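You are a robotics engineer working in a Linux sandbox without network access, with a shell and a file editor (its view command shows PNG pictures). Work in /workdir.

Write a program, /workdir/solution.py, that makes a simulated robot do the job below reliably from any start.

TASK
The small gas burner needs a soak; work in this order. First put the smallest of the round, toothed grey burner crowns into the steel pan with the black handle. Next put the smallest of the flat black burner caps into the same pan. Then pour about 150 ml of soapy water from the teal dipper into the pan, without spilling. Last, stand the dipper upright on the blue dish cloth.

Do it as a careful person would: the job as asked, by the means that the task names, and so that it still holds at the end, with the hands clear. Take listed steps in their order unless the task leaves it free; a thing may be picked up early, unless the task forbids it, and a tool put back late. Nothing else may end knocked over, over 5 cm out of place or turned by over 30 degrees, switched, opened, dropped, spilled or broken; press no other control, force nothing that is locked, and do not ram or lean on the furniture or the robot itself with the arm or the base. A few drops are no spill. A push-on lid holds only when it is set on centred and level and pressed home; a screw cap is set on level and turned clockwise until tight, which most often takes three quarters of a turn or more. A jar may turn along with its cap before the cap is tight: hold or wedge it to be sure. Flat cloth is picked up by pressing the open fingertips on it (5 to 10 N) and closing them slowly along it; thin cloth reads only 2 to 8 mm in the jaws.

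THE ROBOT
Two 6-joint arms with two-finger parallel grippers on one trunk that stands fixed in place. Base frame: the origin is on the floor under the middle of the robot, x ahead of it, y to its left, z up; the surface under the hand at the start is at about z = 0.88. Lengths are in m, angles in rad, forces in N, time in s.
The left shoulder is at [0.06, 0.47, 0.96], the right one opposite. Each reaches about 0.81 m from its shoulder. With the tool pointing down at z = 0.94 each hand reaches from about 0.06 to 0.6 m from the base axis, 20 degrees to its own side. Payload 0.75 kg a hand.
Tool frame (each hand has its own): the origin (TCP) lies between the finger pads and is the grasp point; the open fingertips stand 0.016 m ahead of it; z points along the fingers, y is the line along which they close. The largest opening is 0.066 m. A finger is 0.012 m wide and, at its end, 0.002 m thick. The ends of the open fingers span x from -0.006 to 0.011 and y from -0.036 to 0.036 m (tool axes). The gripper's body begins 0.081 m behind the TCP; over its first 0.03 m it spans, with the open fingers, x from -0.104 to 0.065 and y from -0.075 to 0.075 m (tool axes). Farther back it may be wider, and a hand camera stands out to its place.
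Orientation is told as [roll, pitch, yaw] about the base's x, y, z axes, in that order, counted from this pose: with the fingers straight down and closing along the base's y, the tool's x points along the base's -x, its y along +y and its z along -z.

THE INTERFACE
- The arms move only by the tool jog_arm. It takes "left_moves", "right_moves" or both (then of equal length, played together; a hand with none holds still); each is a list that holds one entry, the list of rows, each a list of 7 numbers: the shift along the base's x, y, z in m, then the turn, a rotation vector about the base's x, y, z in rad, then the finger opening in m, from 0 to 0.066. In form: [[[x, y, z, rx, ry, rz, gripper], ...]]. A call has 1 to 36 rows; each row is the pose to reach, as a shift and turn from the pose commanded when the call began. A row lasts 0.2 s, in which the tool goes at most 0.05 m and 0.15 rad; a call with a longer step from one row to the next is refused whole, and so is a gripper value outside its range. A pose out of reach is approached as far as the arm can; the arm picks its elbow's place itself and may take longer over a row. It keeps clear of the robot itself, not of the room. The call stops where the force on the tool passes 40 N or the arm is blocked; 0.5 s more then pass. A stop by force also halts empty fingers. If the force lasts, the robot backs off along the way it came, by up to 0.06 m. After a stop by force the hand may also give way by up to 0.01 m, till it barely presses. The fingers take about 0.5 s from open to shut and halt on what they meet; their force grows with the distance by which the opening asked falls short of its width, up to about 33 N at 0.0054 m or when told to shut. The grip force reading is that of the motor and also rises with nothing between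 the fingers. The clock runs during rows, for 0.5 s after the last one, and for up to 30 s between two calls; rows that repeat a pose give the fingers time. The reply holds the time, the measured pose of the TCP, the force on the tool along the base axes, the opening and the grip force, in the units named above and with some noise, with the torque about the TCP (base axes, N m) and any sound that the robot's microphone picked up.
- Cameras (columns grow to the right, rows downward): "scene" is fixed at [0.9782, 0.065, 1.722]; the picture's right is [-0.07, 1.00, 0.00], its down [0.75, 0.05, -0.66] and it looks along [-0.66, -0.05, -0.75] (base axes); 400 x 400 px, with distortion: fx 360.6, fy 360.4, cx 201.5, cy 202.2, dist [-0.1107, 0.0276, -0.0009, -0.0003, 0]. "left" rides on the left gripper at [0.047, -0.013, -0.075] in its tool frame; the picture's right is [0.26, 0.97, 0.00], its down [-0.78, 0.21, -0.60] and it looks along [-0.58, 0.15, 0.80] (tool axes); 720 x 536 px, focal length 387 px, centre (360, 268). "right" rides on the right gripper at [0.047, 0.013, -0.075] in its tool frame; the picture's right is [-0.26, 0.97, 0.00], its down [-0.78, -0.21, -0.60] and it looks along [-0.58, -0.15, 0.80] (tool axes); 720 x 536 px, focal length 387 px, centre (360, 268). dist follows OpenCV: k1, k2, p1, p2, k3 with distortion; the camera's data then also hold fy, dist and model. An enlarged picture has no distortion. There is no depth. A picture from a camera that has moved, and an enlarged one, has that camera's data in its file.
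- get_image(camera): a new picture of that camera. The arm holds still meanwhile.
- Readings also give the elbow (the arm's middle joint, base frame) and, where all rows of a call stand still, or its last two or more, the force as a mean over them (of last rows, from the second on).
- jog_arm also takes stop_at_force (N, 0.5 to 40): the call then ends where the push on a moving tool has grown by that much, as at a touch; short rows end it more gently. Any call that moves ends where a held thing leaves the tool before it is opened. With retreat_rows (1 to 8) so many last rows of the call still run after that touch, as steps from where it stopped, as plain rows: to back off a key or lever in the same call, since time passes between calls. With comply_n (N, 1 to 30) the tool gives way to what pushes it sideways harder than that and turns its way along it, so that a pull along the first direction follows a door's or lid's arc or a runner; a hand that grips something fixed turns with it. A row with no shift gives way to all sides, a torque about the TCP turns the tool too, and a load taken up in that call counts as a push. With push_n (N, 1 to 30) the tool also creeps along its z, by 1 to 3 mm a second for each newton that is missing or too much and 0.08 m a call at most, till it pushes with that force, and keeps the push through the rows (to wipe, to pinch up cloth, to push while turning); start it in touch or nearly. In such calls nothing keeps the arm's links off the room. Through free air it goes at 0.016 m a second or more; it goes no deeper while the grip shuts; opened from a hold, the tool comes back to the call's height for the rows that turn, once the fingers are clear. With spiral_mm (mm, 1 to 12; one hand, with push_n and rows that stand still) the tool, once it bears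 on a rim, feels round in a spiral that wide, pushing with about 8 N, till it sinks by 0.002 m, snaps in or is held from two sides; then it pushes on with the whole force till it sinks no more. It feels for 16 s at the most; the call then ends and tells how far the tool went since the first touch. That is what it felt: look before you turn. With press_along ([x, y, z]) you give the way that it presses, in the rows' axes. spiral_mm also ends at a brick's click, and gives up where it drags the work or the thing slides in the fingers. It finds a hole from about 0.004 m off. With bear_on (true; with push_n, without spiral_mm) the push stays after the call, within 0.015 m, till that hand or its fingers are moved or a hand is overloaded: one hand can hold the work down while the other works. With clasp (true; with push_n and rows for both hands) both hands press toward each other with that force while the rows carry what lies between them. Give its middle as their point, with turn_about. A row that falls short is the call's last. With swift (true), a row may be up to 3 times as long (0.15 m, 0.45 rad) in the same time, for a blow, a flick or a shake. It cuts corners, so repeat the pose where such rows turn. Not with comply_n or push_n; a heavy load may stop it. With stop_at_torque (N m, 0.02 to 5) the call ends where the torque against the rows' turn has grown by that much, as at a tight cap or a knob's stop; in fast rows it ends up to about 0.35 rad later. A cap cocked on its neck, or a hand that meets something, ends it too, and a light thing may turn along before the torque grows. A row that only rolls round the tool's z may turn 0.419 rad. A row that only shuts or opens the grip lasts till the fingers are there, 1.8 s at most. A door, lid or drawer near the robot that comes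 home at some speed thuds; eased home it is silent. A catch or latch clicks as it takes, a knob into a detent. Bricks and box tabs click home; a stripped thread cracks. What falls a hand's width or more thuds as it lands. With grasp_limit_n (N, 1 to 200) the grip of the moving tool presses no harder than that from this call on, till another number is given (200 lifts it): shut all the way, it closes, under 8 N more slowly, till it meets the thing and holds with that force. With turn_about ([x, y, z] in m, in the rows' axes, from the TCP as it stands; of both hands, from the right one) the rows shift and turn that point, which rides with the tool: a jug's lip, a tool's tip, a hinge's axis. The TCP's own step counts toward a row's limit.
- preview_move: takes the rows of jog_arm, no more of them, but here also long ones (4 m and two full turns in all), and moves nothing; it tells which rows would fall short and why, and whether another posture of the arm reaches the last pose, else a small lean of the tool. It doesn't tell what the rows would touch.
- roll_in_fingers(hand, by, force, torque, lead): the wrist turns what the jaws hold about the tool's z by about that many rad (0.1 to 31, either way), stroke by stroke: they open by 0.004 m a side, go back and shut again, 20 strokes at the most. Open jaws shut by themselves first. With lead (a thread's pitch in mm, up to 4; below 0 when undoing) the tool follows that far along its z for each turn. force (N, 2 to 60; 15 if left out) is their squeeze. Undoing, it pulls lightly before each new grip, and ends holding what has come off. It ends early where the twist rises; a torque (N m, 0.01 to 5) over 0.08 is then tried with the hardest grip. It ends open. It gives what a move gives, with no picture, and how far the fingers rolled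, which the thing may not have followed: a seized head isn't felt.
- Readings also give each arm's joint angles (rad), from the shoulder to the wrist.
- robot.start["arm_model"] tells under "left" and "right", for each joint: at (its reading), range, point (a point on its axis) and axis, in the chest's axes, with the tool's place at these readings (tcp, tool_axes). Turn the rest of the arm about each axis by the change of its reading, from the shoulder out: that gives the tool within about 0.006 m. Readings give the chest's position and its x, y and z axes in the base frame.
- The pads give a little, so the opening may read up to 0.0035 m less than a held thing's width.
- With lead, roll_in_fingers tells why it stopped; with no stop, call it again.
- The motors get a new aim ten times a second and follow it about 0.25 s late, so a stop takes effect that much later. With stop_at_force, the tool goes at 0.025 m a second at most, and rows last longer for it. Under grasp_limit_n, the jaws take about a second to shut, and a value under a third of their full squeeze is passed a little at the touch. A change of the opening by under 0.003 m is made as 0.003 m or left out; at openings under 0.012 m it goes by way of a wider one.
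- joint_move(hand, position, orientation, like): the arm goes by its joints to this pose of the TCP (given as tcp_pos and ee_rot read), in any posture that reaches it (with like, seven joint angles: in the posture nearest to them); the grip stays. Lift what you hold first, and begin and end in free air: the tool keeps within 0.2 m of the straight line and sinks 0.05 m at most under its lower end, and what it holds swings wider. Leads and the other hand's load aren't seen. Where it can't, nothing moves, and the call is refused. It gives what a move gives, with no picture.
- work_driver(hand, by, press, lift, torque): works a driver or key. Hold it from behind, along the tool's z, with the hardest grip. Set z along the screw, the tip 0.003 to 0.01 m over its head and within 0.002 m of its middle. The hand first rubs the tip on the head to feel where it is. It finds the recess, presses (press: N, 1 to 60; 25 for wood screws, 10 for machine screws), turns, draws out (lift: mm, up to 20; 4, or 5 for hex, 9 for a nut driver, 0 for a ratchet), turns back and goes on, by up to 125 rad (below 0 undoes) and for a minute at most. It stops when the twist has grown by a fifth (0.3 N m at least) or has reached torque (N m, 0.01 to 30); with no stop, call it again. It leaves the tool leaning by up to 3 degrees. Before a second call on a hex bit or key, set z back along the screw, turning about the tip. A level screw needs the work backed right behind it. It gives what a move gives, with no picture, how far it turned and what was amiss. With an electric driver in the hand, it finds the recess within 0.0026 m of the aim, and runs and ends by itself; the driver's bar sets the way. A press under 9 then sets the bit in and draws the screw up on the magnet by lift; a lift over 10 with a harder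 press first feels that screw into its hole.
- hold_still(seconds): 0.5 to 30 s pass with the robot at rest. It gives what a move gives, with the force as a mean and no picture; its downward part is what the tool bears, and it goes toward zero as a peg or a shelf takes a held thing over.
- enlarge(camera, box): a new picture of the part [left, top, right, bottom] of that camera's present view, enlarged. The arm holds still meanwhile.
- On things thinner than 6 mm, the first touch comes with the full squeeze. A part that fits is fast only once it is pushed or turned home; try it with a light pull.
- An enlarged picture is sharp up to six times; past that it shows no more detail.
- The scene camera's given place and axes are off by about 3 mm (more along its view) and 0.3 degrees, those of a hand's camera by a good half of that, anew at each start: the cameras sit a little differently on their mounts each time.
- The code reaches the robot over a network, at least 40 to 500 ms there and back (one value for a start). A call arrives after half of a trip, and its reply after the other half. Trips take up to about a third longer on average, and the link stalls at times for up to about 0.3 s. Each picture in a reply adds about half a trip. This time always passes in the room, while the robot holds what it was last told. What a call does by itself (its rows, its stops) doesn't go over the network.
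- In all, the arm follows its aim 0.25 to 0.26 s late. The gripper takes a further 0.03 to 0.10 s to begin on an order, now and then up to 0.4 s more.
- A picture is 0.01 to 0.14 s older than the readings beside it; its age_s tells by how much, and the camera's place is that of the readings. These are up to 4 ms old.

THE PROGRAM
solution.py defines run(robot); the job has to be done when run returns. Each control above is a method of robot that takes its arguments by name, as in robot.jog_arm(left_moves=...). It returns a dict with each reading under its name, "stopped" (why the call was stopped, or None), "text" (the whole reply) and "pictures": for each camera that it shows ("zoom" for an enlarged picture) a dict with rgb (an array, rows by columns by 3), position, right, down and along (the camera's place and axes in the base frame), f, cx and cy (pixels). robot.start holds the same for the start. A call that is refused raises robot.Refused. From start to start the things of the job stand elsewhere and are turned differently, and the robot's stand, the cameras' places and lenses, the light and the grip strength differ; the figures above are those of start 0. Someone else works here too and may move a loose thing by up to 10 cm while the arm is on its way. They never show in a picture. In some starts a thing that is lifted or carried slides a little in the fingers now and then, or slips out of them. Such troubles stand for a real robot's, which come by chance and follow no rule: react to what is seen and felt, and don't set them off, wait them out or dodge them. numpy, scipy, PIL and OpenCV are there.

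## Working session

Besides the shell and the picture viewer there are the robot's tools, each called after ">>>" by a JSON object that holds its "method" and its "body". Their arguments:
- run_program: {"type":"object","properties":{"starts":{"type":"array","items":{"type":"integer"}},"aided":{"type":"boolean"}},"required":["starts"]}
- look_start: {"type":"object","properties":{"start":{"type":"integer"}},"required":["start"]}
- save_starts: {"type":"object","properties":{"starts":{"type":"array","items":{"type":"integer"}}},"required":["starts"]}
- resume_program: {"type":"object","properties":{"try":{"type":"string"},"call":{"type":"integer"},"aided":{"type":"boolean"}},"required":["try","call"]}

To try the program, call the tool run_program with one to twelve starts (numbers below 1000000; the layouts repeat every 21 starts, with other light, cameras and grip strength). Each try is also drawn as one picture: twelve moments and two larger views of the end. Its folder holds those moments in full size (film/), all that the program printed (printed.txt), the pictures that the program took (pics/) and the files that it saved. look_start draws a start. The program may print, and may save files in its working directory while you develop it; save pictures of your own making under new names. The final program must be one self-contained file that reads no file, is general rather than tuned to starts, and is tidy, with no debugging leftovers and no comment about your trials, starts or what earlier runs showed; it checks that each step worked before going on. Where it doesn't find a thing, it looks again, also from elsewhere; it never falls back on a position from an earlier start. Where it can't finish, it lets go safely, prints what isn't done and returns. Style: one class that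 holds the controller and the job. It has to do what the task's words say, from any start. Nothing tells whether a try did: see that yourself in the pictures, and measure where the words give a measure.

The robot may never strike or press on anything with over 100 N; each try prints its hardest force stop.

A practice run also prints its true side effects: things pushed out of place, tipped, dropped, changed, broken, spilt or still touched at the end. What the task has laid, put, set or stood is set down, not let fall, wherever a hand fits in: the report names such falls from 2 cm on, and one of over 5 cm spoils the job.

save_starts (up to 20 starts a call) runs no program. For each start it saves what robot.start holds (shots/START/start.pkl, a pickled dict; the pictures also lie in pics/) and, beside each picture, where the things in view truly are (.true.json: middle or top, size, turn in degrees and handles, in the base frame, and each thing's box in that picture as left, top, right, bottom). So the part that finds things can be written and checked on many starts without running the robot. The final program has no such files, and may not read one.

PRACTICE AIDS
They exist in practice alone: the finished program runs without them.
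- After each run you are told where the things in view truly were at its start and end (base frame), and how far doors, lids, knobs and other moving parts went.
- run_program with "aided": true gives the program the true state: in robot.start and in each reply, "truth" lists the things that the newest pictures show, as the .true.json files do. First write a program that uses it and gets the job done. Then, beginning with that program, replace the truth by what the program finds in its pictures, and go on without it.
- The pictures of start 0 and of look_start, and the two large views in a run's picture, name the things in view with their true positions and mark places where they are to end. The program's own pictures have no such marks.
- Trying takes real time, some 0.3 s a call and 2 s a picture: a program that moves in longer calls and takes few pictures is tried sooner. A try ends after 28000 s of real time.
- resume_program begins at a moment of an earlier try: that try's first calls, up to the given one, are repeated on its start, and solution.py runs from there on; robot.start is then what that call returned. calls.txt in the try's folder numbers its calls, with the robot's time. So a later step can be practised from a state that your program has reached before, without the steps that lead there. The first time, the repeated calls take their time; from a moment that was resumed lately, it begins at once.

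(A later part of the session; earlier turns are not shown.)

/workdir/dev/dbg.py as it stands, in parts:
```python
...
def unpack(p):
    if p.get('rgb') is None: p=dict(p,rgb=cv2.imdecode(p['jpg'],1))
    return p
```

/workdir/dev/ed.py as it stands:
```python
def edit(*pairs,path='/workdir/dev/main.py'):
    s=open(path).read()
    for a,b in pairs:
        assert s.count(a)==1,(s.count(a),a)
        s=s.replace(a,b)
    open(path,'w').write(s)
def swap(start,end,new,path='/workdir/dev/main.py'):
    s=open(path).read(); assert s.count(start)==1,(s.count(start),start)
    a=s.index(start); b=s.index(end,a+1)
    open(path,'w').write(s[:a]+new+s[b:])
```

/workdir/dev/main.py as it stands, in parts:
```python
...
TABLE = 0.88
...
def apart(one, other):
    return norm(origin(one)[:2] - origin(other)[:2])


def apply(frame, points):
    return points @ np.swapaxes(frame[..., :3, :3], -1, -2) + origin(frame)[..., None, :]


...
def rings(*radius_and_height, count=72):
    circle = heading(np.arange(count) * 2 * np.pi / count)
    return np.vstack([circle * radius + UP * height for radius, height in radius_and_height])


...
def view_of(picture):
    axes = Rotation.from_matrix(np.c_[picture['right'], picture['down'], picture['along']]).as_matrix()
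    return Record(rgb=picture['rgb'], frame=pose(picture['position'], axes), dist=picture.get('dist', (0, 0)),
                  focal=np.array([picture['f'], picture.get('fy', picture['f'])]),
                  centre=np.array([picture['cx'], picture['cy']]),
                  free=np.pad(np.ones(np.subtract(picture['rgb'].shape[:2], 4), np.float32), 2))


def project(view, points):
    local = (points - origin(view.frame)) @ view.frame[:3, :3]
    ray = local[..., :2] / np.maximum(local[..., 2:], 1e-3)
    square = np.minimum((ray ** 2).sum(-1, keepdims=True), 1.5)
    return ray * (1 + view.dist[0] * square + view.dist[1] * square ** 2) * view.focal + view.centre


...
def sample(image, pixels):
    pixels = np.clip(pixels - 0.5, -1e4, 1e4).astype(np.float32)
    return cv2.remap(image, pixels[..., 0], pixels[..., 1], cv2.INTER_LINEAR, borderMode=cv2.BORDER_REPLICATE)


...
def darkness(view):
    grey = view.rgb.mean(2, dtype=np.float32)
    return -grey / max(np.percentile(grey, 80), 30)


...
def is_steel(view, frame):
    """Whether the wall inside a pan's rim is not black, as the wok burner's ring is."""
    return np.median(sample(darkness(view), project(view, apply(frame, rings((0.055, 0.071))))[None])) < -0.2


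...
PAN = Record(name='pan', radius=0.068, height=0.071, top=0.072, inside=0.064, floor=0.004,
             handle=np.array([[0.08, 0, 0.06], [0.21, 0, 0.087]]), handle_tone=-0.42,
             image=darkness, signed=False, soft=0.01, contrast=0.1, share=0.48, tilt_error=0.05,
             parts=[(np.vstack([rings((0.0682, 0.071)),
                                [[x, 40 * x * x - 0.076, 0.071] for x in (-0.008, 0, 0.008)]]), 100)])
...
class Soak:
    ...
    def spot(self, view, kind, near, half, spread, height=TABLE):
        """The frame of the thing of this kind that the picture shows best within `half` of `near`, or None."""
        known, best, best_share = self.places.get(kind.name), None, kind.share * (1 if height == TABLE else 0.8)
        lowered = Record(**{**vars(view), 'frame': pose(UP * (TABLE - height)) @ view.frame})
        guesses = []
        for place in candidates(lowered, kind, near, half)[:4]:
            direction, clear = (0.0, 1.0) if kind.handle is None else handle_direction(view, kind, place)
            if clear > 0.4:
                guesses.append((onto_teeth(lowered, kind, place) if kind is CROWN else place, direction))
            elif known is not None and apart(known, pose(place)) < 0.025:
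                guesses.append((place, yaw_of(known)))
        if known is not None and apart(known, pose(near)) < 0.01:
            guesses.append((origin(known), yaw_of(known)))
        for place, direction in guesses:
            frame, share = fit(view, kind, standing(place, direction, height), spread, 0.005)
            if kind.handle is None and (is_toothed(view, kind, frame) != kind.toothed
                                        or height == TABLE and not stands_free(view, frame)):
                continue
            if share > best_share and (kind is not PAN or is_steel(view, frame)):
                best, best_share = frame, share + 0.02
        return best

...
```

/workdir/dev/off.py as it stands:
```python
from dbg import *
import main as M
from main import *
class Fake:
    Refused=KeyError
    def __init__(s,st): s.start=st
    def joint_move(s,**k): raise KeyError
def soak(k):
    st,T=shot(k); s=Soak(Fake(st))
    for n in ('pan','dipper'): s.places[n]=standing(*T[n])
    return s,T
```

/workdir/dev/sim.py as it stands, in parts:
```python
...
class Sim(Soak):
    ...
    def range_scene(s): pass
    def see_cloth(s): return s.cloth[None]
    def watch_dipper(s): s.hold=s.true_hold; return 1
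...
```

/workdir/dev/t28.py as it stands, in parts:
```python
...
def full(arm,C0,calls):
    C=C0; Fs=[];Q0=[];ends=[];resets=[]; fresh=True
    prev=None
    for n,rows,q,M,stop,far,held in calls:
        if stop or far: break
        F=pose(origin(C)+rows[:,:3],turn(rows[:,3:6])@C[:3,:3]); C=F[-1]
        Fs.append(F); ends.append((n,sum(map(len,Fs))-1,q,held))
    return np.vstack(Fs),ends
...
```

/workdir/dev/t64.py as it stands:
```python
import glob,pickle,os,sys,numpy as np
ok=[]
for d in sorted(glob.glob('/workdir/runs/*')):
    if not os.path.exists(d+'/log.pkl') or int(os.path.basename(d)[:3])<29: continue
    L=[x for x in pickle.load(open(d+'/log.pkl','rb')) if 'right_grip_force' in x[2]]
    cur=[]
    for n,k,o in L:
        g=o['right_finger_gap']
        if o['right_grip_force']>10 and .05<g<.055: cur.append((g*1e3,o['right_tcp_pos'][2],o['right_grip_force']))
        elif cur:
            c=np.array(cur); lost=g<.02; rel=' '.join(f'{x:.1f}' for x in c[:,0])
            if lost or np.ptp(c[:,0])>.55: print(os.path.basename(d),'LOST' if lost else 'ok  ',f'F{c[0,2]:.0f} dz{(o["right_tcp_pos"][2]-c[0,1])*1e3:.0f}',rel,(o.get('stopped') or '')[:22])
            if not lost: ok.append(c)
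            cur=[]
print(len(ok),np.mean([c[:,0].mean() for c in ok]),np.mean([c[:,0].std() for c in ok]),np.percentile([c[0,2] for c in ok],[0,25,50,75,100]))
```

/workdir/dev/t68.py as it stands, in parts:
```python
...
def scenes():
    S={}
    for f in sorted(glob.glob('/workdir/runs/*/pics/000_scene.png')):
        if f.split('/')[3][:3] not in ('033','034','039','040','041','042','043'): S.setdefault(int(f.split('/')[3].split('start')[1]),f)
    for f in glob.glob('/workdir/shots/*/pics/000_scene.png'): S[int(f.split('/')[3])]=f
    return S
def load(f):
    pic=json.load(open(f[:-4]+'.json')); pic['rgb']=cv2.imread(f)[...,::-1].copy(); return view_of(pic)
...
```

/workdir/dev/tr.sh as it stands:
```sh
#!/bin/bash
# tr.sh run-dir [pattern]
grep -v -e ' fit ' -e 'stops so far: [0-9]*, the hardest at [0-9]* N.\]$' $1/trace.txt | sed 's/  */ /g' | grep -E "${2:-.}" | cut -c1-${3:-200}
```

```bash
cd /workdir/dev; sed -i "s/^trace('see_cloth'.*/trace('see_cloth',lambda s,r,*a:f'{s.cloth} true {true_place(\"cloth\")}'); trace('find_cloth'); trace('look_into_pan'); trace('stands_on_cloth')/" harness.py; sed -i 's/def see_cloth(s): return s.cloth\[None\]/def see_cloth(s,v): return 1.0/' sim.py; cat > t69.py <<'E'
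from t68 import *
def two(a):
    k,f=a; v=load(f); s,T=soak(k%21); r=s.see_cloth(v)
    return k,r,(s.cloth-T['cloth'][0])[:2] if s.cloth is not None else np.full(2,np.nan)
if __name__=='__main__':
    with Pool(2) as p: R=p.map(two,list(scenes().items()))
    R.sort(key=lambda r:r[1])
    for r in R[:14]: print(r[0],round(r[1],2),(r[2]*1e3).round())
    E=np.array([r[2] for r in R if r[1]>.7])*1e3; print(len(E),E.mean(0),E.std(0),np.abs(E).max(0))
    # the wok ring and the true pan under the steel test, in real zooms and hand views
    s,T=soak(212%21); s.places.clear(); s.decoys=[]
    for n,name in ((28,'zoom'),(48,'zoom'),(45,'right'),(88,'right')):
        v=load(f'/workdir/runs/047_start212/pics/{n:03d}_{name}.png')
        print(n,s.spot(v,PAN,np.array([.58,-.47,TABLE]),.12,(0.01,0.01,1e-6,1e-6,1e-6,0.05) if name=='zoom' else (.01,.01,.004,.02,.02,.05)))
    st=[np.median(sample(darkness(v),project(v,apply(P,rings((.055,.071))))[None])) for f,v,P in pickle.load(open('/tmp/inpan.pkl','rb'))]
    print('hand views',np.percentile(st,[0,50,95,100]))
    st=[]
    for d in sorted(sum([glob.glob(f'/workdir/runs/{p}_*') for p in ('029','030','035','036')],[])):
        L=pickle.load(open(d+'/log.pkl','rb'))
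        for F in pickle.load(open(d+'/fits.pkl','rb')):
            if F[1]=='pan' and F[5]>.48 and 'zoom' in L[F[0]][2]['pictures']:
                v=view_of(unpack(L[F[0]][2]['pictures']['zoom'])); v.frame=F[2]
                st.append((np.median(sample(darkness(v),project(v,apply(F[4],rings((.055,.071))))[None])),d[-12:],F[0]))
    st.sort(); print(len(st),st[len(st)//2],st[-6:])
E
time python t69.py
```

```text
216 0.33 [-92. -15.]
1007 0.36 [-76.   9.]
138 0.82 [-4. -9.]
109 0.83 [0. 1.]
106 0.84 [-8.  9.]
153 0.86 [  4. -11.]
1015 0.87 [ 0. -5.]
200 0.87 [  0. -15.]
104 0.89 [4. 5.]
107 0.89 [0. 1.]
101 0.9 [-4. -3.]
218 0.9 [ 4. -3.]
207 0.9 [4. 7.]
2 0.9 [4. 1.]
168 [2.    1.369] [4.1173 4.794 ] [12. 15.]
28 None
48 None
45 None
88 None
hand views [-0.6909 -0.5749 -0.4035 -0.333 ]
1293 (np.float32(-0.4172009), '036_start153', 115) [(np.float32(-0.1874238), '029_start108', 121), (np.float32(-0.18572973), '036_start153', 129), (np.float32(-0.17786585), '029_start108', 138), (np.float32(-0.17786585), '029_start108', 138), (np.float32(-0.16533503), '036_start142', 121), (np.float32(-0.16533503), '036_start142', 121)]
real	0m20.162s
user	0m24.355s
sys	0m1.698s
```

```bash
cd /workdir/dev; cat > fix28.py <<'E'
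from ed import *
edit(('''            if share > best_share and (kind is not PAN or is_steel(view, frame)):
''','''            if kind is PAN and (known is None or apart(known, frame) > 0.12) and not is_steel(view, frame):
                continue
            if share > best_share:
'''))
E
python fix28.py; cat main.py harness.py > ../solution.py
```

```text
(no output)
```

>>> {"method": "run_program", "body": {"starts": [212,216,1007,106,109,168], "aided": true}}

```text
start 212: the program ran to its end; ended at 346 s after 191 calls; force stops 0; side effects: none; picture: runs/049_start212/film.png
truly, at the start (base frame, m): small burner crown middle [0.28, -0.223, 0.89], turned -93.0 degrees; milk pan middle [0.515, -0.064, 0.929], turned 0.0 degrees; small burner cap middle [0.443, -0.236, 0.882], turned 179.0 degrees; water dipper middle [0.322, 0.261, 0.925], turned 97.0 degrees; dish cloth middle [0.628, 0.113, 0.881], its own corners [[0.521, 0.209, 0.881], [0.529, 0.013, 0.881], [0.728, 0.02, 0.881], [0.72, 0.217, 0.881]], 100% lying open; washing up bowl middle [0.685, 0.505, 0.955], turned 0.0 degrees
truly, at the end (base frame, m): small burner crown middle [0.441, -0.06, 0.897], turned 77.0 degrees; milk pan middle [0.515, -0.064, 0.929], turned 0.0 degrees; small burner cap middle [0.47, -0.042, 0.896], turned 30.0 degrees; water dipper middle [0.576, 0.149, 0.926], turned 150.0 degrees; dish cloth middle [0.628, 0.113, 0.881], its own corners [[0.522, 0.209, 0.881], [0.529, 0.013, 0.881], [0.728, 0.019, 0.881], [0.72, 0.217, 0.881]], 100% lying open; top drawer middle [0.467, 0.375, 0.756], slid to 0.0 (shut 0.0, open 0.475); wok burner ring middle [0.615, -0.528, 0.883], turned -90.0 degrees
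truly, parts that move: top drawer slides from 0 (shut) to 475 (open) mm: 0 at the start, 0 to 0 on the way, 0 at the end; cleaning cupboard door turns from 0 (shut) to 108 (open) degrees: 0 at the start, 0 to 0 on the way, 0 at the end; second drawer slides from 0 (shut) to 475 (open) mm: 0 at the start, 0 to 0 on the way, 0 at the end
Done; about 148 ml were poured.

start 216: the program ran to its end; ended at 354 s after 192 calls; force stops 0; side effects: none; picture: runs/049_start216/film.png
truly, at the start (base frame, m): small burner crown middle [0.343, -0.082, 0.89], turned -143.0 degrees; milk pan middle [0.515, 0.037, 0.929], turned 0.0 degrees; small burner cap middle [0.479, -0.231, 0.882], turned 126.0 degrees; water dipper middle [0.347, 0.298, 0.925], turned -11.0 degrees; dish cloth middle [0.628, 0.213, 0.881], its own corners [[0.521, 0.31, 0.881], [0.529, 0.113, 0.881], [0.728, 0.12, 0.881], [0.72, 0.317, 0.881]], 100% lying open; wok burner ring middle [0.615, -0.428, 0.883], turned -90.0 degrees
truly, at the end (base frame, m): small burner crown middle [0.451, 0.048, 0.897], turned -109.0 degrees; milk pan middle [0.515, 0.037, 0.929], turned 0.0 degrees; small burner cap middle [0.44, 0.075, 0.897], turned 55.0 degrees; water dipper middle [0.571, 0.247, 0.926], turned 152.0 degrees; dish cloth middle [0.628, 0.213, 0.881], its own corners [[0.523, 0.31, 0.881], [0.529, 0.113, 0.881], [0.727, 0.119, 0.881], [0.72, 0.316, 0.881]], 100% lying open; wok burner ring middle [0.615, -0.428, 0.883], turned -90.0 degrees
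truly, parts that move: top drawer slides from 0 (shut) to 475 (open) mm: 0 at the start, 0 to 0 on the way, 0 at the end; cleaning cupboard door turns from 0 (shut) to 108 (open) degrees: 0 at the start, 0 to 0 on the way, 0 at the end
Done; about 138 ml were poured.

start 1007: the program ran to its end; ended at 401 s after 197 calls; force stops 0; side effects: none; picture: runs/049_start1007/film.png
truly, at the start (base frame, m): small burner crown middle [0.426, -0.32, 0.89], turned 123.0 degrees; milk pan middle [0.482, -0.081, 0.929], turned 3.0 degrees; small burner cap middle [0.403, -0.22, 0.882], turned -134.0 degrees; water dipper middle [0.427, 0.167, 0.925], turned -93.0 degrees; dish cloth middle [0.628, 0.113, 0.881], its own corners [[0.521, 0.21, 0.881], [0.529, 0.013, 0.881], [0.728, 0.02, 0.881], [0.72, 0.217, 0.881]], 100% lying open
truly, at the end (base frame, m): small burner crown middle [0.4, -0.085, 0.897], turned -11.0 degrees; milk pan middle [0.479, -0.08, 0.929], turned 4.0 degrees; small burner cap middle [0.406, -0.047, 0.895], turned -180.0 degrees; water dipper middle [0.575, 0.153, 0.926], turned 148.0 degrees; dish cloth middle [0.628, 0.113, 0.881], its own corners [[0.523, 0.21, 0.881], [0.529, 0.013, 0.881], [0.728, 0.019, 0.881], [0.72, 0.216, 0.881]], 100% lying open; wok burner ring middle [0.615, -0.528, 0.883], turned -90.0 degrees
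truly, parts that move: top drawer slides from 0 (shut) to 475 (open) mm: 0 at the start, 0 to 0 on the way, 0 at the end
Trying again: the crown is not where it was.
Done; about 167 ml were poured.

start 106: the program ran to its end; ended at 419 s after 232 calls; force stops 0; side effects: none; picture: runs/049_start106/film.png
truly, at the start (base frame, m): small burner crown middle [0.343, -0.26, 0.89], turned -119.0 degrees; milk pan middle [0.515, -0.064, 0.929], turned 0.0 degrees; small burner cap middle [0.465, -0.196, 0.882], turned 151.0 degrees; water dipper middle [0.33, 0.219, 0.925], turned -104.0 degrees; dish cloth middle [0.628, 0.113, 0.881], its own corners [[0.521, 0.209, 0.881], [0.529, 0.013, 0.881], [0.728, 0.02, 0.881], [0.72, 0.217, 0.881]], 100% lying open; washing up bowl middle [0.685, 0.505, 0.955], turned 0.0 degrees; top drawer middle [0.467, 0.375, 0.756], slid to 0.0 (shut 0.0, open 0.475)
truly, at the end (base frame, m): small burner crown middle [0.444, -0.055, 0.897], turned 92.0 degrees; milk pan middle [0.515, -0.063, 0.929], turned -3.0 degrees; water dipper middle [0.589, 0.144, 0.926], turned 150.0 degrees; dish cloth middle [0.633, 0.111, 0.881], its own corners [[0.526, 0.207, 0.881], [0.535, 0.01, 0.881], [0.734, 0.018, 0.881], [0.724, 0.215, 0.881]], 100% lying open; top drawer middle [0.467, 0.375, 0.756], slid to 0.0 (shut 0.0, open 0.475); wok burner ring middle [0.615, -0.528, 0.883], turned -90.0 degrees
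truly, parts that move: top drawer slides from 0 (shut) to 475 (open) mm: 0 at the start, 0 to 0 on the way, 0 at the end; cleaning cupboard door turns from 0 (shut) to 108 (open) degrees: 0 at the start, 0 to 0 on the way, 0 at the end; second drawer slides from 0 (shut) to 475 (open) mm: 0 at the start, 0 to 0 on the way, 0 at the end
Done; about 144 ml were poured.

start 109: the program ran to its end; ended at 311 s after 179 calls; force stops 0; side effects: cap small was dropped, not set down; small burner cap was let fall 7 cm into its place; picture: runs/049_start109/film.png
truly, at the start (base frame, m): small burner crown middle [0.473, -0.207, 0.89], turned -62.0 degrees; milk pan middle [0.353, -0.044, 0.929], turned -170.0 degrees; small burner cap middle [0.4, -0.295, 0.882], turned 19.0 degrees; water dipper middle [0.362, 0.16, 0.925], turned -177.0 degrees; dish cloth middle [0.628, 0.113, 0.881], its own corners [[0.521, 0.21, 0.881], [0.529, 0.013, 0.881], [0.728, 0.02, 0.881], [0.72, 0.217, 0.881]], 100% lying open; washing up bowl middle [0.685, 0.505, 0.955], turned 0.0 degrees; top drawer middle [0.467, 0.375, 0.756], slid to 0.0 (shut 0.0, open 0.475)
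truly, at the end (base frame, m): small burner crown middle [0.43, -0.02, 0.897], turned -162.0 degrees; milk pan middle [0.353, -0.044, 0.929], turned -170.0 degrees; small burner cap middle [0.437, -0.055, 0.896], turned -122.0 degrees; water dipper middle [0.577, 0.153, 0.926], turned 149.0 degrees; dish cloth middle [0.628, 0.113, 0.881], its own corners [[0.521, 0.21, 0.881], [0.529, 0.013, 0.881], [0.728, 0.02, 0.881], [0.72, 0.217, 0.881]], 100% lying open; wok burner ring middle [0.615, -0.528, 0.883], turned -90.0 degrees; top drawer middle [0.467, 0.375, 0.756], slid to 0.0 (shut 0.0, open 0.475)
truly, parts that move: top drawer slides from 0 (shut) to 475 (open) mm: 0 at the start, 0 to 0 on the way, 0 at the end; cleaning cupboard door turns from 0 (shut) to 108 (open) degrees: 0 at the start, 0 to 0 on the way, 0 at the end; second drawer slides from 0 (shut) to 475 (open) mm: 0 at the start, 0 to 0 on the way, 0 at the end
Trying again: the cap slipped out of the hand.
Done; about 138 ml were poured.

start 168: the program ran to its end; ended at 344 s after 193 calls; force stops 0; side effects: none; picture: runs/049_start168/film.png
truly, at the start (base frame, m): small burner crown middle [0.314, -0.317, 0.89], turned 63.0 degrees; milk pan middle [0.342, -0.009, 0.929], turned -171.0 degrees; small burner cap middle [0.344, -0.175, 0.882], turned -70.0 degrees; water dipper middle [0.38, 0.265, 0.925], turned 96.0 degrees; dish cloth middle [0.628, 0.113, 0.881], its own corners [[0.521, 0.21, 0.881], [0.529, 0.013, 0.881], [0.728, 0.02, 0.881], [0.72, 0.217, 0.881]], 100% lying open; washing up bowl middle [0.685, 0.505, 0.955], turned 0.0 degrees
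truly, at the end (base frame, m): small burner crown middle [0.418, 0.001, 0.897], turned -76.0 degrees; milk pan middle [0.342, -0.009, 0.929], turned -171.0 degrees; water dipper middle [0.577, 0.153, 0.926], turned 150.0 degrees; dish cloth middle [0.628, 0.113, 0.881], its own corners [[0.521, 0.209, 0.881], [0.529, 0.013, 0.881], [0.728, 0.02, 0.881], [0.72, 0.217, 0.881]], 100% lying open; wok burner ring middle [0.615, -0.528, 0.883], turned -90.0 degrees
truly, parts that move: top drawer slides from 0 (shut) to 475 (open) mm: 0 at the start, 0 to 0 on the way, 0 at the end
Trying again: the cap is not where it was.
Done; about 137 ml were poured.
```

```bash
cd /workdir/dev; cp main.py ../solution.py; for k in 216 1007 106; do ./tr.sh ../runs/049_start$k 'see_cloth' 150; echo; done; ./tr.sh ../runs/049_start109 'follow|set_in_pan|grip\(right|>>|low_way' 260 | tail -14; python t64.py | tail -4;  ./tr.sh ../runs/049_start106 'watch_dipper|set_down' 190 | tail -12
```

```text
 [18-17 t8 c0.1] see_cloth(view) -> 0.34231585 [0.544 0.198 0.88 ] true [0.628 0.213 0.88 ]
 [27-26 t35 c0.1] see_cloth(view) -> 0.89635575 [0.628 0.198 0.88 ] true [0.628 0.213 0.88 ]
 [164-163 t318 c0.1] see_cloth(view) -> 0.32384 [0.628 0.198 0.88 ] true [0.628 0.213 0.88 ]
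 [180-179 t336 c0.1] see_cloth(view) -> 0.16656993 [0.624 0.206 0.88 ] true [0.628 0.213 0.88 ]
 [192-191 t353 c0.1] see_cloth(view) -> 0.09094085 [0.624 0.206 0.88 ] true [0.628 0.213 0.88 ]

 [18-17 t13 c0.1] see_cloth(view) -> 0.36586335 [0.552 0.122 0.88 ] true [0.628 0.113 0.88 ]
 [27-26 t43 c0.1] see_cloth(view) -> 0.86565405 [0.636 0.126 0.88 ] true [0.628 0.113 0.88 ]
 [169-168 t357 c0.1] see_cloth(view) -> 0.34427997 [0.632 0.122 0.88 ] true [0.628 0.113 0.88 ]
 [185-184 t378 c0.1] see_cloth(view) -> 0.21232155 [0.628 0.126 0.88 ] true [0.628 0.113 0.88 ]
 [197-196 t400 c0.1] see_cloth(view) -> 0.117683664 [0.628 0.126 0.88 ] true [0.628 0.113 0.88 ]

 [54-53 t60 c0.1] see_cloth(view) -> 0.8820987 [0.624 0.118 0.88 ] true [0.628 0.113 0.88 ]
 [205-204 t374 c0.1] see_cloth(view) -> 0.91444 [0.624 0.118 0.88 ] true [0.628 0.113 0.88 ]
 [218-217 t392 c0.1] see_cloth(view) -> 0.18283008 [0.62 0.118 0.88 ] true [0.628 0.113 0.88 ]
 [232-231 t418 c0.1] see_cloth(view) -> 0.36799505 [0.624 0.118 0.88 ] true [0.633 0.111 0.88 ]

 [53-53 t83] follow at [ 0.4241 -0.0344 0.9064] miss [-0.1 0.9 2.9] q3 0.94 gap 0.0462
 [54-54 t85] follow at [ 0.4237 -0.0338 0.9067] miss [-0.6 1.6 3.1] q3 0.95 gap 0.0462
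 [55-55 t86] follow at [ 0.4238 -0.0336 0.9072] miss [-0.5 1.7 3.7] q3 0.96 gap 0.0462
 [56-56 t88 c0.0] grip(right, 0.0522) -> None gap 0.0522 F [-4.1, -4.5, -1.7] z 0.9072
 [47-57 t92 c1.1] set_in_pan(crown) -> None 
 [58-58 t94 c0.0] grip(right, 0.066) -> None gap 0.0659 F [5.8, 6.9, -1.3] z 0.9979
 [63-63 t109 c0.0] grip(right, 0.066) -> None gap 0.0659 F [10.9, 10.8, 2.9] z 1.0716
 [78-78 t131 c0.0] grip(right, 0) -> None gap 0.0522 F [0.1, -0.3, 8.0] z 0.8936
 [79-79 t132] follow at [ 0.3983 -0.2972 0.915 ] miss [-1.1 0.1 -3.6] q3 1.61 gap 0.0522
 [80-79 t132 c0.1] low_way(<[ 0.425 -0.0295 0.9417] y65 l21.5>) -> . low 36 of 51
 [80-81 t144] follow at [ 0.4275 -0.1903 0.9255] miss [-1.1 0.3 1.7] q3 1.42 gap 0.0522
 >> 83 stopped in row 12 (right hand): the held thing left the tool; the commanded pose is now the measured one ['stopped in row 12 (right hand): the held thing left the tool; the commanded pose is now the measured one']
 [80-83 t147] set_in_pan(cap) !! the cap slipped out of the hand
 [86-86 t160 c0.0] grip(right, 0.066) -> None gap 0.0659 F [0.2, -1.0, -1.4] z 1.1272
036_start148 LOST F27 dz51 52.6 52.6 52.6 stopped in row 15 (rig
038_start167 ok   F33 dz17 52.6 52.6 52.6 52.0 52.0 52.0 52.0 52.0 
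049_start109 LOST F33 dz88 52.2 52.2 52.2 52.2 stopped in row 12 (rig
61 52.515069607077805 0.033363798443376835 [20.3 23.9 32.  32.8 33.6]
 [199-199 t369 c0.1] watch_dipper() -> view D <[ 0.3698 -0.1031 0.9697] y130 l1.1> tiltxy [1.1 0.4] true tilt 2 yaw 129.0 foot [0.968, 1.066] low 0.9686 dH [-7.7 3.1 -0.8] gap 0.0185
 [203-203 t374 c0.1] watch_dipper() -> view D <[ 0.3704 -0.1039 0.9746] y131 l0.2> tiltxy [-0.2 0.2] true tilt 0 yaw 130.0 foot [0.974, 1.067] low 0.9744 dH [-8.3 3. -0.8] gap 0.0185
 [207-207 t379 c0.1] watch_dipper() -> view D <[ 0.3888 -0.0893 0.9748] y132 l0.3> tiltxy [-0.3 -0.1] true tilt 1 yaw 131.0 foot [0.974, 1.067] low 0.9745 dH [-8. 3. -0.8] gap 0.0185
 [210-210 t382 c0.1] watch_dipper() -> view D <[ 0.4067 -0.0697 1.0036] y133 l0.2> tiltxy [-0.2 0.1] true tilt 1 yaw 133.0 foot [1.002, 1.096] low 1.0035 dH [-7.8 4.9 -0.7] gap 0.0185
 [213-213 t386 c0.1] watch_dipper() -> view D <[0.5157 0.0218 0.9938] y142 l0.4> tiltxy [ 0. -0.4] true tilt 1 yaw 142.0 foot [0.992, 1.088] low 0.9935 dH [-8.4 4.2 -1.1] gap 0.0185
 [216-216 t392 c0.1] watch_dipper() -> view D <[0.6211 0.1222 0.9325] y151 l1.3> tiltxy [-1.3 -0.3] true tilt 1 yaw 150.0 foot [0.928, 1.024] low 0.9312 dH [-13.2 7.2 -1.5] gap 0.0185
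 [218-218 t392 c0.1] watch_dipper() -> view D <[0.6195 0.1239 0.9339] y151 l1.8> tiltxy [-1.7 -0.5] true tilt 1 yaw 150.0 foot [0.928, 1.023] low 0.9321 dH [-15.6 8.8 -1.2] gap 0.0185
 [220-220 t396 c0.1] watch_dipper() -> view D <[0.6215 0.1175 0.9016] y150 l0.5> tiltxy [-0.4 0.4] true tilt 3 yaw 149.0 foot [0.892, 0.995] low 0.9011 dH [-17.6 10. -0.3] gap 0.0185
 [222-222 t398 c0.1] watch_dipper() -> view D <[0.6244 0.12 0.8908] y150 l0.5> tiltxy [-0.1 -0.5] true tilt 3 yaw 150.0 foot [0.879, 0.984] low 0.8902 dH [-19.2 10.6 1.5] gap 0.0185
 [224-224 t401 c0.1] watch_dipper() -> view D <[0.6289 0.1156 0.8879] y150 l2.6> tiltxy [-2.6 0. ] true tilt 0 yaw 150.0 foot [0.881, 0.972] low 0.8853 dH [-18.1 10. 1.7] gap 0.0185
 [226-226 t404 c0.1] watch_dipper() -> view D <[0.6288 0.1164 0.8887] y150 l3.1> tiltxy [-3.1 -0.4] true tilt 1 yaw 150.0 foot [0.879, 0.973] low 0.8857 dH [-18.1 10.5 1.4] gap 0.0185
 [218-228 t412 c0.5] set_down(<[0.624 0.118 0.88 ] y150 l0.0>) -> None 
```

```bash
cd /workdir; cmp dev/main.py solution.py && echo same; wc solution.py; awk 'length>120' solution.py | wc -l; python -m pyflakes solution.py 2>&1 | head; ls runs | tail -15
```

```text
same
 1370  8107 71446 solution.py
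0
python3.13: No module named pyflakes
047_start215
047_start216
047_start217
047_start218
047_start219
047_start220
047_start221
047_start222
047_start223
049_start1007
049_start106
049_start109
049_start168
049_start212
049_start216
```

```bash
cd /workdir; sed -n 1,420p solution.py
```

```text
"""Puts the small burner's crown and cap into the pan, pours 150 ml of soapy water on them
and stands the dipper on the dish cloth."""
from contextlib import suppress
from types import SimpleNamespace as Record

import cv2
import numpy as np
from numpy.linalg import inv, norm
from scipy.ndimage import maximum_filter1d
from scipy.optimize import least_squares
from scipy.spatial.transform import Rotation

TABLE = 0.88
TABLE_EDGE = 0.23
# Beyond this depth the worktop is taken to be crowded.
BARE_DEPTH = 0.49
TRAVEL_HEIGHT = 1.06
SKIM_HEIGHT = 0.025
OPEN = 0.066
PINCH_PITCH = 0.25
LETTING_GO = 0.006
LEANING = 0.027
WANTED_ML = 150.0
UP = np.array([0.0, 0.0, 1.0])
TOOL_DOWN = np.diag([-1.0, 1.0, -1.0])
STOP_ROOM = 0.09
STRAIGHTEST_ELBOW = 0.36
BENT_ELBOW = 1.15
EASY_REACH = 0.582
# The joints sag by so many radians for each metre of the hand's lever; friction grows with what they bear.
SOFTNESS = np.array([0, 0.055, 0.01, 0.028, 0.018, 0])
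LOADED_SOFTNESS = np.array([0, 0.08, 0.022, 0.144, 0.087, 0])
JOINT_PLAY = np.array([0.0025, 0.007, 0.0053, 0.0017, 0.003, 0.0028])
PLAY_PER_SAG = np.array([0, 0.38, 0.27, 0.2, 0, 0])
TRIES = 10


# ------------------------------------------------------------------ geometry

def turn(vector):
    return Rotation.from_rotvec(vector).as_matrix()


def turn_vector(matrix):
    return Rotation.from_matrix(matrix).as_rotvec()


def heading(angle):
    angle = np.asarray(angle, float)
    return np.stack([np.cos(angle), np.sin(angle), 0 * angle], -1)


def bearing(start, end):
    return np.arctan2(end[1] - start[1], end[0] - start[0])


def wrap(angle):
    return (angle + np.pi) % (2 * np.pi) - np.pi


def pose(position=(0, 0, 0), rotation=np.eye(3)):
    frame = np.zeros(np.broadcast_shapes(np.shape(position)[:-1], rotation.shape[:-2]) + (4, 4))
    frame[..., :3, :3], frame[..., :3, 3], frame[..., 3, 3] = rotation, position, 1
    return frame


def standing(position, yaw=0.0, height=TABLE):
    return pose([position[0], position[1], height], turn(UP * yaw))


def origin(frame):
    return frame[..., :3, 3]


def yaw_of(frame):
    return np.arctan2(frame[1, 0], frame[0, 0])


def apart(one, other):
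    return norm(origin(one)[:2] - origin(other)[:2])


def apply(frame, points):
    return points @ np.swapaxes(frame[..., :3, :3], -1, -2) + origin(frame)[..., None, :]


def between(start, end, count=24):
    share = np.linspace(0, 1, count)[:, None]
    spin = turn_vector(end[:3, :3] @ start[:3, :3].T)
    return pose(origin(start) + share * (origin(end) - origin(start)), turn(share * spin) @ start[:3, :3])


def rings(*radius_and_height, count=72):
    circle = heading(np.arange(count) * 2 * np.pi / count)
    return np.vstack([circle * radius + UP * height for radius, height in radius_and_height])


def finger(gap, side):
    """Corners of one finger's cross-sections from its tip to its root, in the tool's frame."""
    return np.array([[0.002 + edge * (0.007 + 0.31 * back), side * (gap / 2 + out), 0.016 - back]
                     for back in np.linspace(0, 0.072, 10) for edge in (-1, 1)
                     for out in (0.1 * back, 0.002 + 0.375 * back)])


def block(*spans):
    return np.stack(np.meshgrid(*spans), -1).reshape(-1, 3)


def hand_parts(gap):
    return [finger(gap, -1), finger(gap, 1), block((-0.03, 0.065), (-0.075, 0.075), (-0.16, -0.078)),
            block((-0.104, -0.03), (-0.025, 0.025), (-0.125, -0.078))]


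def fingers(gap):
    return np.vstack([finger(gap, -1), finger(gap, 1)])


PALM = block(np.linspace(-0.104, 0.065, 12), np.linspace(-0.075, 0.075, 7), -0.078)
HAND = np.vstack([fingers(OPEN), PALM])


# ------------------------------------------------------------------ kinematics

def chain(arm, angles):
    """The tool's frames at rows of joint angles, and their Jacobians."""
    frame, axes, points = pose(np.zeros((len(angles), 3))), [], []
    for axis, point, angle in zip(arm.axes, arm.points, (angles - arm.home).T):
        axes.append(frame[:, :3, :3] @ axis)
        points.append(frame[:, :3, :3] @ point + origin(frame))
        rotation = turn(angle[:, None] * axis)
        frame = frame @ pose(point - rotation @ point, rotation)
    frame, axes = frame @ arm.tool, np.stack(axes, 1)
    sweeps = np.cross(axes, origin(frame)[:, None] - np.stack(points, 1))
    return frame, np.concatenate([sweeps, 0.2 * axes], 2).transpose(0, 2, 1)


def true_tool(arm, angles):
    return pose(arm.shift) @ chain(arm, np.atleast_2d(angles) + arm.offsets)[0]


def solve(arm, frames):
    """Joint readings that truly bring the tool to the frames; not numbers where it cannot get."""
    frames = pose(-arm.shift) @ np.reshape(frames, (-1, 4, 4))
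    angles = np.tile([0, 0, 1.3, 0, 1.5, 0.0], (len(frames), 1))
    way = origin(frames) - arm.points[1]
    angles[:, 0] = np.arctan2(way[:, 1], way[:, 0])
    for _ in range(30):
        reached, jacobian = chain(arm, angles)
        spin = turn_vector(frames[:, :3, :3] @ reached[:, :3, :3].transpose(0, 2, 1))
        miss = np.c_[origin(frames) - origin(reached), 0.2 * spin]
        if np.abs(miss).max() < 1e-5:
            break
        across = jacobian.transpose(0, 2, 1)
        step = np.linalg.solve(across @ jacobian + 1e-5 * np.eye(6), across @ miss[..., None])[..., 0]
        angles += step / np.maximum(1, np.abs(step).max(1, keepdims=True) / 0.4)
    angles -= arm.offsets
    angles[:, 5] = wrap(angles[:, 5])
    angles[norm(miss, axis=1) > 1e-3] = np.nan
    return angles


def continuous(roll, angles):
    """Paths of joint angles with the wrist's roll going on from `roll` without a jump."""
    angles = angles.copy()
    steps = wrap(np.diff(angles[..., 5], axis=-1, prepend=roll))
    angles[..., 5] = roll + np.cumsum(steps, -1)
    return angles


def give(arm, angles):
    """How far the joints sag at rows of angles, and how far friction holds them back."""
    sag = -chain(arm, angles)[1][:, 2] * (LOADED_SOFTNESS if arm.holding is DIPPER else SOFTNESS)
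    return sag, JOINT_PLAY + PLAY_PER_SAG * np.abs(sag)


def margin(arm, angles):
    """How far the joints stay from their stops."""
    return np.nan_to_num(np.minimum(angles - arm.limits[0], arm.limits[1] - angles).min(-1), nan=-1.0)


# ------------------------------------------------------------------ pictures

def view_of(picture):
    axes = Rotation.from_matrix(np.c_[picture['right'], picture['down'], picture['along']]).as_matrix()
    return Record(rgb=picture['rgb'], frame=pose(picture['position'], axes), dist=picture.get('dist', (0, 0)),
                  focal=np.array([picture['f'], picture.get('fy', picture['f'])]),
                  centre=np.array([picture['cx'], picture['cy']]),
                  free=np.pad(np.ones(np.subtract(picture['rgb'].shape[:2], 4), np.float32), 2))


def project(view, points):
    local = (points - origin(view.frame)) @ view.frame[:3, :3]
    ray = local[..., :2] / np.maximum(local[..., 2:], 1e-3)
    square = np.minimum((ray ** 2).sum(-1, keepdims=True), 1.5)
    return ray * (1 + view.dist[0] * square + view.dist[1] * square ** 2) * view.focal + view.centre


def pixel_size(view, point):
    return norm(point - origin(view.frame)) / view.focal[0]


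def sample(image, pixels):
    pixels = np.clip(pixels - 0.5, -1e4, 1e4).astype(np.float32)
    return cv2.remap(image, pixels[..., 0], pixels[..., 1], cv2.INTER_LINEAR, borderMode=cv2.BORDER_REPLICATE)


def cover(view, points, border):
    """Marks the part of a picture that a convex body hides."""
    hull = cv2.convexHull(np.int32(np.clip(project(view, points), -1e4, 1e4)))
    cv2.fillConvexPoly(view.free, hull, 0)
    cv2.polylines(view.free, [hull], True, 0, 2 * border)


def look_through(view, opening):
    """Marks all of a picture as hidden but for what shows through a convex opening."""
    view.free *= cv2.fillConvexPoly(np.zeros_like(view.free), cv2.convexHull(np.int32(project(view, opening))), 1)


def level_grid(middle, height, half, step):
    span = np.arange(-half, half + 1e-9, step)
    return np.stack(np.broadcast_arrays(middle[0] + span[:, None], middle[1] + span, height), -1)


def darkness(view):
    grey = view.rgb.mean(2, dtype=np.float32)
    return -grey / max(np.percentile(grey, 80), 30)


def tealness(view):
    return np.minimum(view.rgb @ np.float32([-1, 2, -1]), view.rgb @ np.float32([-2, 2, 0])) / 120


def ring_score(image, free, radius, soft, signed):
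    """How much of a circle of this radius (in cells) round each cell runs along an edge."""
    smooth = cv2.GaussianBlur(image, (0, 0), 1.0)
    slope = -np.gradient(smooth, axis=0) - 1j * np.gradient(smooth, axis=1)
    slope = free * slope / (np.abs(slope) + soft)
    span = np.arange(-int(radius) - 3, int(radius) + 4)
    offset = span[:, None] + 1j * span
    weight = np.exp(-0.5 * (np.abs(offset) - radius) ** 2)
    outward = offset / np.maximum(np.abs(offset), 1)
    terms = [(slope ** power, outward ** power * weight / weight.sum()) for power in ((1, 2) if signed else (2,))]
    return sum(cv2.filter2D(np.float32(part(field)), -1, np.float32(part(kernel)), borderType=cv2.BORDER_CONSTANT)
               for field, kernel in terms for part in (np.real, np.imag)) / len(terms)


def candidates(view, kind, middle, half):
    """Places within `half` of the middle where a thing of this kind may stand, the likeliest first."""
    step = 0.002
    cells = level_grid(middle, TABLE + kind.height, half + kind.radius + 0.01, step)
    pixels = project(view, cells)
    image = cv2.GaussianBlur(kind.image(view), (0, 0), max(0.3, 0.4 * step / pixel_size(view, middle)))
    score = ring_score(sample(image, pixels), sample(view.free, pixels), kind.radius / step, kind.soft, kind.signed)
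    score[np.abs(cells[..., :2] - middle[:2]).max(-1) > half] = 0
    best = (score >= cv2.dilate(score, np.ones((15, 15)))) & (score > 0.1)
    return cells[best][np.argsort(-score[best])]


def handle_direction(view, kind, place):
    """The direction in which a bar of the handle's colour leaves the vessel, and how clearly it does."""
    angles = np.arange(0, 2 * np.pi, 0.02)
    axis = np.linspace(*kind.handle, 30)[7:-4]
    bar = heading(angles)[:, None] * axis[:, :1] + UP * axis[:, 2:] + [*place[:2], TABLE]
    aside = heading(angles + np.pi / 2)[:, None]
    coloured = np.float32(kind.image(view) > kind.handle_tone)
    coloured = cv2.GaussianBlur(coloured, (0, 0), 0.003 / pixel_size(view, place))
    left, middle, right = (sample(coloured, project(view, bar + aside * shift)) for shift in (-0.022, 0, 0.022))
    free = sample(view.free, project(view, bar))
    score = (free * middle * (1 - 0.6 * np.maximum(left, right))).mean(1) + 0.3 * (free * middle).min(1)
    score = cv2.GaussianBlur(np.tile(score, 3)[None], (0, 0), 3)[0, len(angles):-len(angles)]
    return wrap(angles[np.argmax(score)]), score.max()


def pattern(view, point):
    """How strongly the picture is patterned at the fineness that a crown's teeth have at this point."""
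    blur = max(0.7, 0.0005 / pixel_size(view, point))
    fine, coarse = (cv2.GaussianBlur(darkness(view), (0, 0), width) for width in (blur, 3 * blur))
    return np.abs(fine - coarse)


def is_toothed(view, kind, frame):
    """Whether the part's top is patterned all over, as a crown's is and a cap's is not."""
    top = apply(frame, rings(*[(radius, kind.top) for radius in (0.004, 0.008, 0.012, 0.015, 0.018)]))
    return np.median(sample(pattern(view, origin(frame)), project(view, top)[None])) > 0.014


def onto_teeth(view, kind, place):
    """The place near by at which a crown covers the most pattern; its outline alone may lead to its shadow."""
    cells = level_grid(place, place[2], 2 * kind.radius, 0.001)
    disc = np.float32(norm(level_grid((0, 0), 0, kind.radius, 0.001), axis=-1) < kind.radius)
    patterned = np.minimum(sample(pattern(view, place), project(view, cells)), 0.03)
    return cells.reshape(-1, 3)[np.argmax(cv2.filter2D(patterned, -1, disc, borderType=cv2.BORDER_CONSTANT))]


def stands_free(view, frame):
    """Whether bright bare table shows round a dark part, as it does not round the big crown's inner ring."""
    around, part = (-sample(darkness(view), project(view, apply(frame, rings(ring)))[None])
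                    for ring in ((0.042, 0), (0.015, 0.01)))
    return np.percentile(around, 70) > 1.5 * np.median(part)


def is_steel(view, frame):
    """Whether the wall inside a pan's rim is not black, as the wok burner's ring is."""
    return np.median(sample(darkness(view), project(view, apply(frame, rings((0.055, 0.071))))[None])) < -0.2


def outline(view, frame, parts):
    """Points on the outline of a thing made of convex parts: (own points, pixels, outward normals)."""
    hulls, found = [], []
    for cloud, count in parts:
        corners = project(view, apply(frame, cloud)).astype(np.float32)
        hull = cv2.convexHull(corners, returnPoints=False)[:, 0]
        hulls.append(corners[hull])
        hull = np.r_[hull, hull[0]]
        way = np.r_[0, np.cumsum(norm(np.diff(corners[hull], axis=0), axis=1))]
        stops = np.arange(count) * way[-1] / count
        points = np.stack([np.interp(stops, way, axis) for axis in cloud[hull].T], -1)
        pixels = project(view, apply(frame, points))
        along = np.roll(pixels, -1, 0) - np.roll(pixels, 1, 0)
        found.append(np.c_[points, pixels, along[:, ::-1] * [1, -1] / (norm(along, axis=1, keepdims=True) + 1e-9)])
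    found = np.array([row for own, rows in zip(hulls, found) for row in rows
                      if all(hull is own or cv2.pointPolygonTest(hull, tuple(row[3:5]), True) < -2 for hull in hulls)])
    return found[:, :3], found[:, 3:5], found[:, 5:]


def edge_offsets(image, pixels, normals, reach, signed):
    """How far along each normal the image falls off most steeply, and by how much it falls there."""
    steps = np.arange(-int(reach) - 3, int(reach) + 3.1, 0.5)
    profile = sample(image, pixels[:, None] + normals[:, None] * steps[:, None])
    fall = profile[:, :-6] - profile[:, 6:]
    if not signed:
        fall = cv2.GaussianBlur(np.abs(fall), (7, 1), 0)
    steps = steps[3:-3]
    best = np.argmax(fall * (1 - 0.4 * (steps / steps[-1]) ** 2), axis=1)
    height = fall[np.arange(len(fall)), best]
    weight = np.maximum(fall - 0.6 * height[:, None], 0) * (np.abs(steps - steps[best, None]) <= 2.5) + 1e-12
    return weight @ steps / weight.sum(1), height


def fit(view, kind, frame, spread, reach, pivot=(0, 0, 0)):
    """Moves a thing's outline onto the picture's edges, which lie within `reach` of it. `spread` tells how far
    it may shift and turn about its `pivot`. Returns its frame and the share of its visible outline that was found."""
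    image = cv2.GaussianBlur(kind.image(view), (0, 0), 0.8)
    size, spread, change = pixel_size(view, origin(frame)), np.array(spread), np.zeros(6)

    def moved(x):
        about = frame @ pose(pivot)
        return pose(origin(about) + x[:3] * spread[:3], turn(x[3:] * spread[3:]) @ about[:3, :3]) @ inv(pose(pivot))

    def misses(x):
        return ((project(view, apply(moved(x), points)) - edges) * normals).sum(1)[seen] * size

    def cost(x):
        miss = misses(x) / max(reach / 5, 0.5 * size)
        return np.r_[np.sign(miss) * np.sqrt(np.log1p(miss ** 2)) * 0.7, x]

    for reach in np.geomspace(reach, 0.0015, 5):
        points, pixels, normals = outline(view, moved(change), kind.parts)
        offsets, falls = edge_offsets(image, pixels, normals, max(reach / size, 1.5), kind.signed)
        edges = pixels + normals * offsets[:, None]
        seen = (falls > kind.contrast) & (sample(view.free, edges[None])[0] > 0.99)
        change = least_squares(cost, change, max_nfev=12).x
    visible = max(sample(view.free, pixels[None]).sum(), 0.6 * len(points))
    return moved(change), np.sum(np.abs(misses(change)) < max(0.0009, size)) / visible


# ------------------------------------------------------------------ the things

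CROWN = Record(name='crown', gap=0.046, radius=0.023, height=0.015, top=0.02, handle=None, toothed=True,
               rim=0.012, tips=0.001, shortfall=0.002,
               image=darkness, signed=True, soft=0.04, contrast=0.06, share=0.35, tilt_error=1.0,
               parts=[(rings((0.0236, 0.012), (0.0236, 0.014), (0.0213, 0.02)), 60)])
CAP = Record(name='cap', gap=0.053, radius=0.0265, height=0.003, top=0.005, handle=None, toothed=False,
             rim=0.001, tips=-0.003, shortfall=0.008,
             image=darkness, signed=True, soft=0.04, contrast=0.1, share=0.55, tilt_error=0.02,
             parts=[(rings((0.0265, 0.0008), (0.0265, 0.0035), (0.0251, 0.005)), 60)])
PAN = Record(name='pan', radius=0.068, height=0.071, top=0.072, inside=0.064, floor=0.004,
             handle=np.array([[0.08, 0, 0.06], [0.21, 0, 0.087]]), handle_tone=-0.42,
             image=darkness, signed=False, soft=0.01, contrast=0.1, share=0.48, tilt_error=0.05,
             parts=[(np.vstack([rings((0.0682, 0.071)),
                                [[x, 40 * x * x - 0.076, 0.071] for x in (-0.008, 0, 0.008)]]), 100)])
DIPPER = Record(name='dipper', gap=0.02, radius=0.075, height=0.082, top=0.088,
                handle=np.array([[0.08, 0, 0.078], [0.2, 0, 0.084]]), handle_tone=0.45,
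                image=tealness, signed=True, soft=0.05, contrast=0.15, share=0.35, tilt_error=0.012,
                parts=[(rings((0.0752, 0.079), (0.0752, 0.082), (0.074, 0.083)), 100),
                       (rings((0.071, 0.078), (0.0563, 0.0025), (0.0538, 0)), 100),
                       (np.array([[x, side * width, z] for x, width, heights in
                                  ((0.08, 0.011, (0.0745, 0.0825)), (0.19, 0.0131, (0.0815, 0.0863)))
                                  for side in (-1, 1) for z in heights]), 60)])
KINDS = {kind.name: kind for kind in (CROWN, CAP, PAN, DIPPER)}
CLOTH_SIDE = 0.2
CLOTH_SHOWING = 0.7

# The hand takes the dipper's handle from its sides, leaning back so that the handle's end bears under the hand.
HANDLE_ROTATION = turn(UP * np.pi) @ turn([0, -0.5, 0]) @ TOOL_DOWN
HANDLE_GRIP = pose(np.array([0.11, 0, 0.082]) + 0.03 * HANDLE_ROTATION[:, 2], HANDLE_ROTATION)
SWING_GRIP = np.array([0.115, 0, 0.074])
GRIPPED = np.array([0.11, 0, 0.078])
BEARING = np.array([0.185, 0, 0.084])
DIPPER_BOWL = np.vstack([rings((0.056, 0), (0.062, 0.03), (0.076, 0.08), count=24), rings((0.03, 0), count=8)])
DIPPER_BODY = np.vstack([DIPPER_BOWL, block(np.linspace(0.09, 0.207, 8), 0, 0.076)])
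# A slow stream runs down the dipper's wall and leaves it at the foot, so foot and spout both go over the pan.
DIPPER_FOOT = np.array([0, -0.056, 0])
DIPPER_LIP = np.array([0, -0.085, 0.083])
FOOT_BEHIND = 0.024
CARRY_HEIGHT = 1.0
DRY_TILT = 0.2
# The water stands over the lip before it runs: about so many millilitres stay in beyond what a level allows.
HELD_BACK = 106.0
# Water is this share of the volume that the cone under its visible edge has.
FILLED_SHARE = 0.885


def water_below(tilt, point):
    """Millilitres that the dipper holds under a level through its own `point` when it is tilted to its spout."""
    heights = np.arange(0.0025, 0.085, 0.001)
    radii = 0.0545 + 0.19 * heights
    cut = np.clip((point[1] + (point[2] - heights) / np.tan(max(tilt, 0.03))) / radii, -1, 1)
    return FILLED_SHARE * 1000 * np.sum(radii ** 2 * (np.pi - np.arccos(cut) + cut * np.sqrt(1 - cut ** 2)))
```

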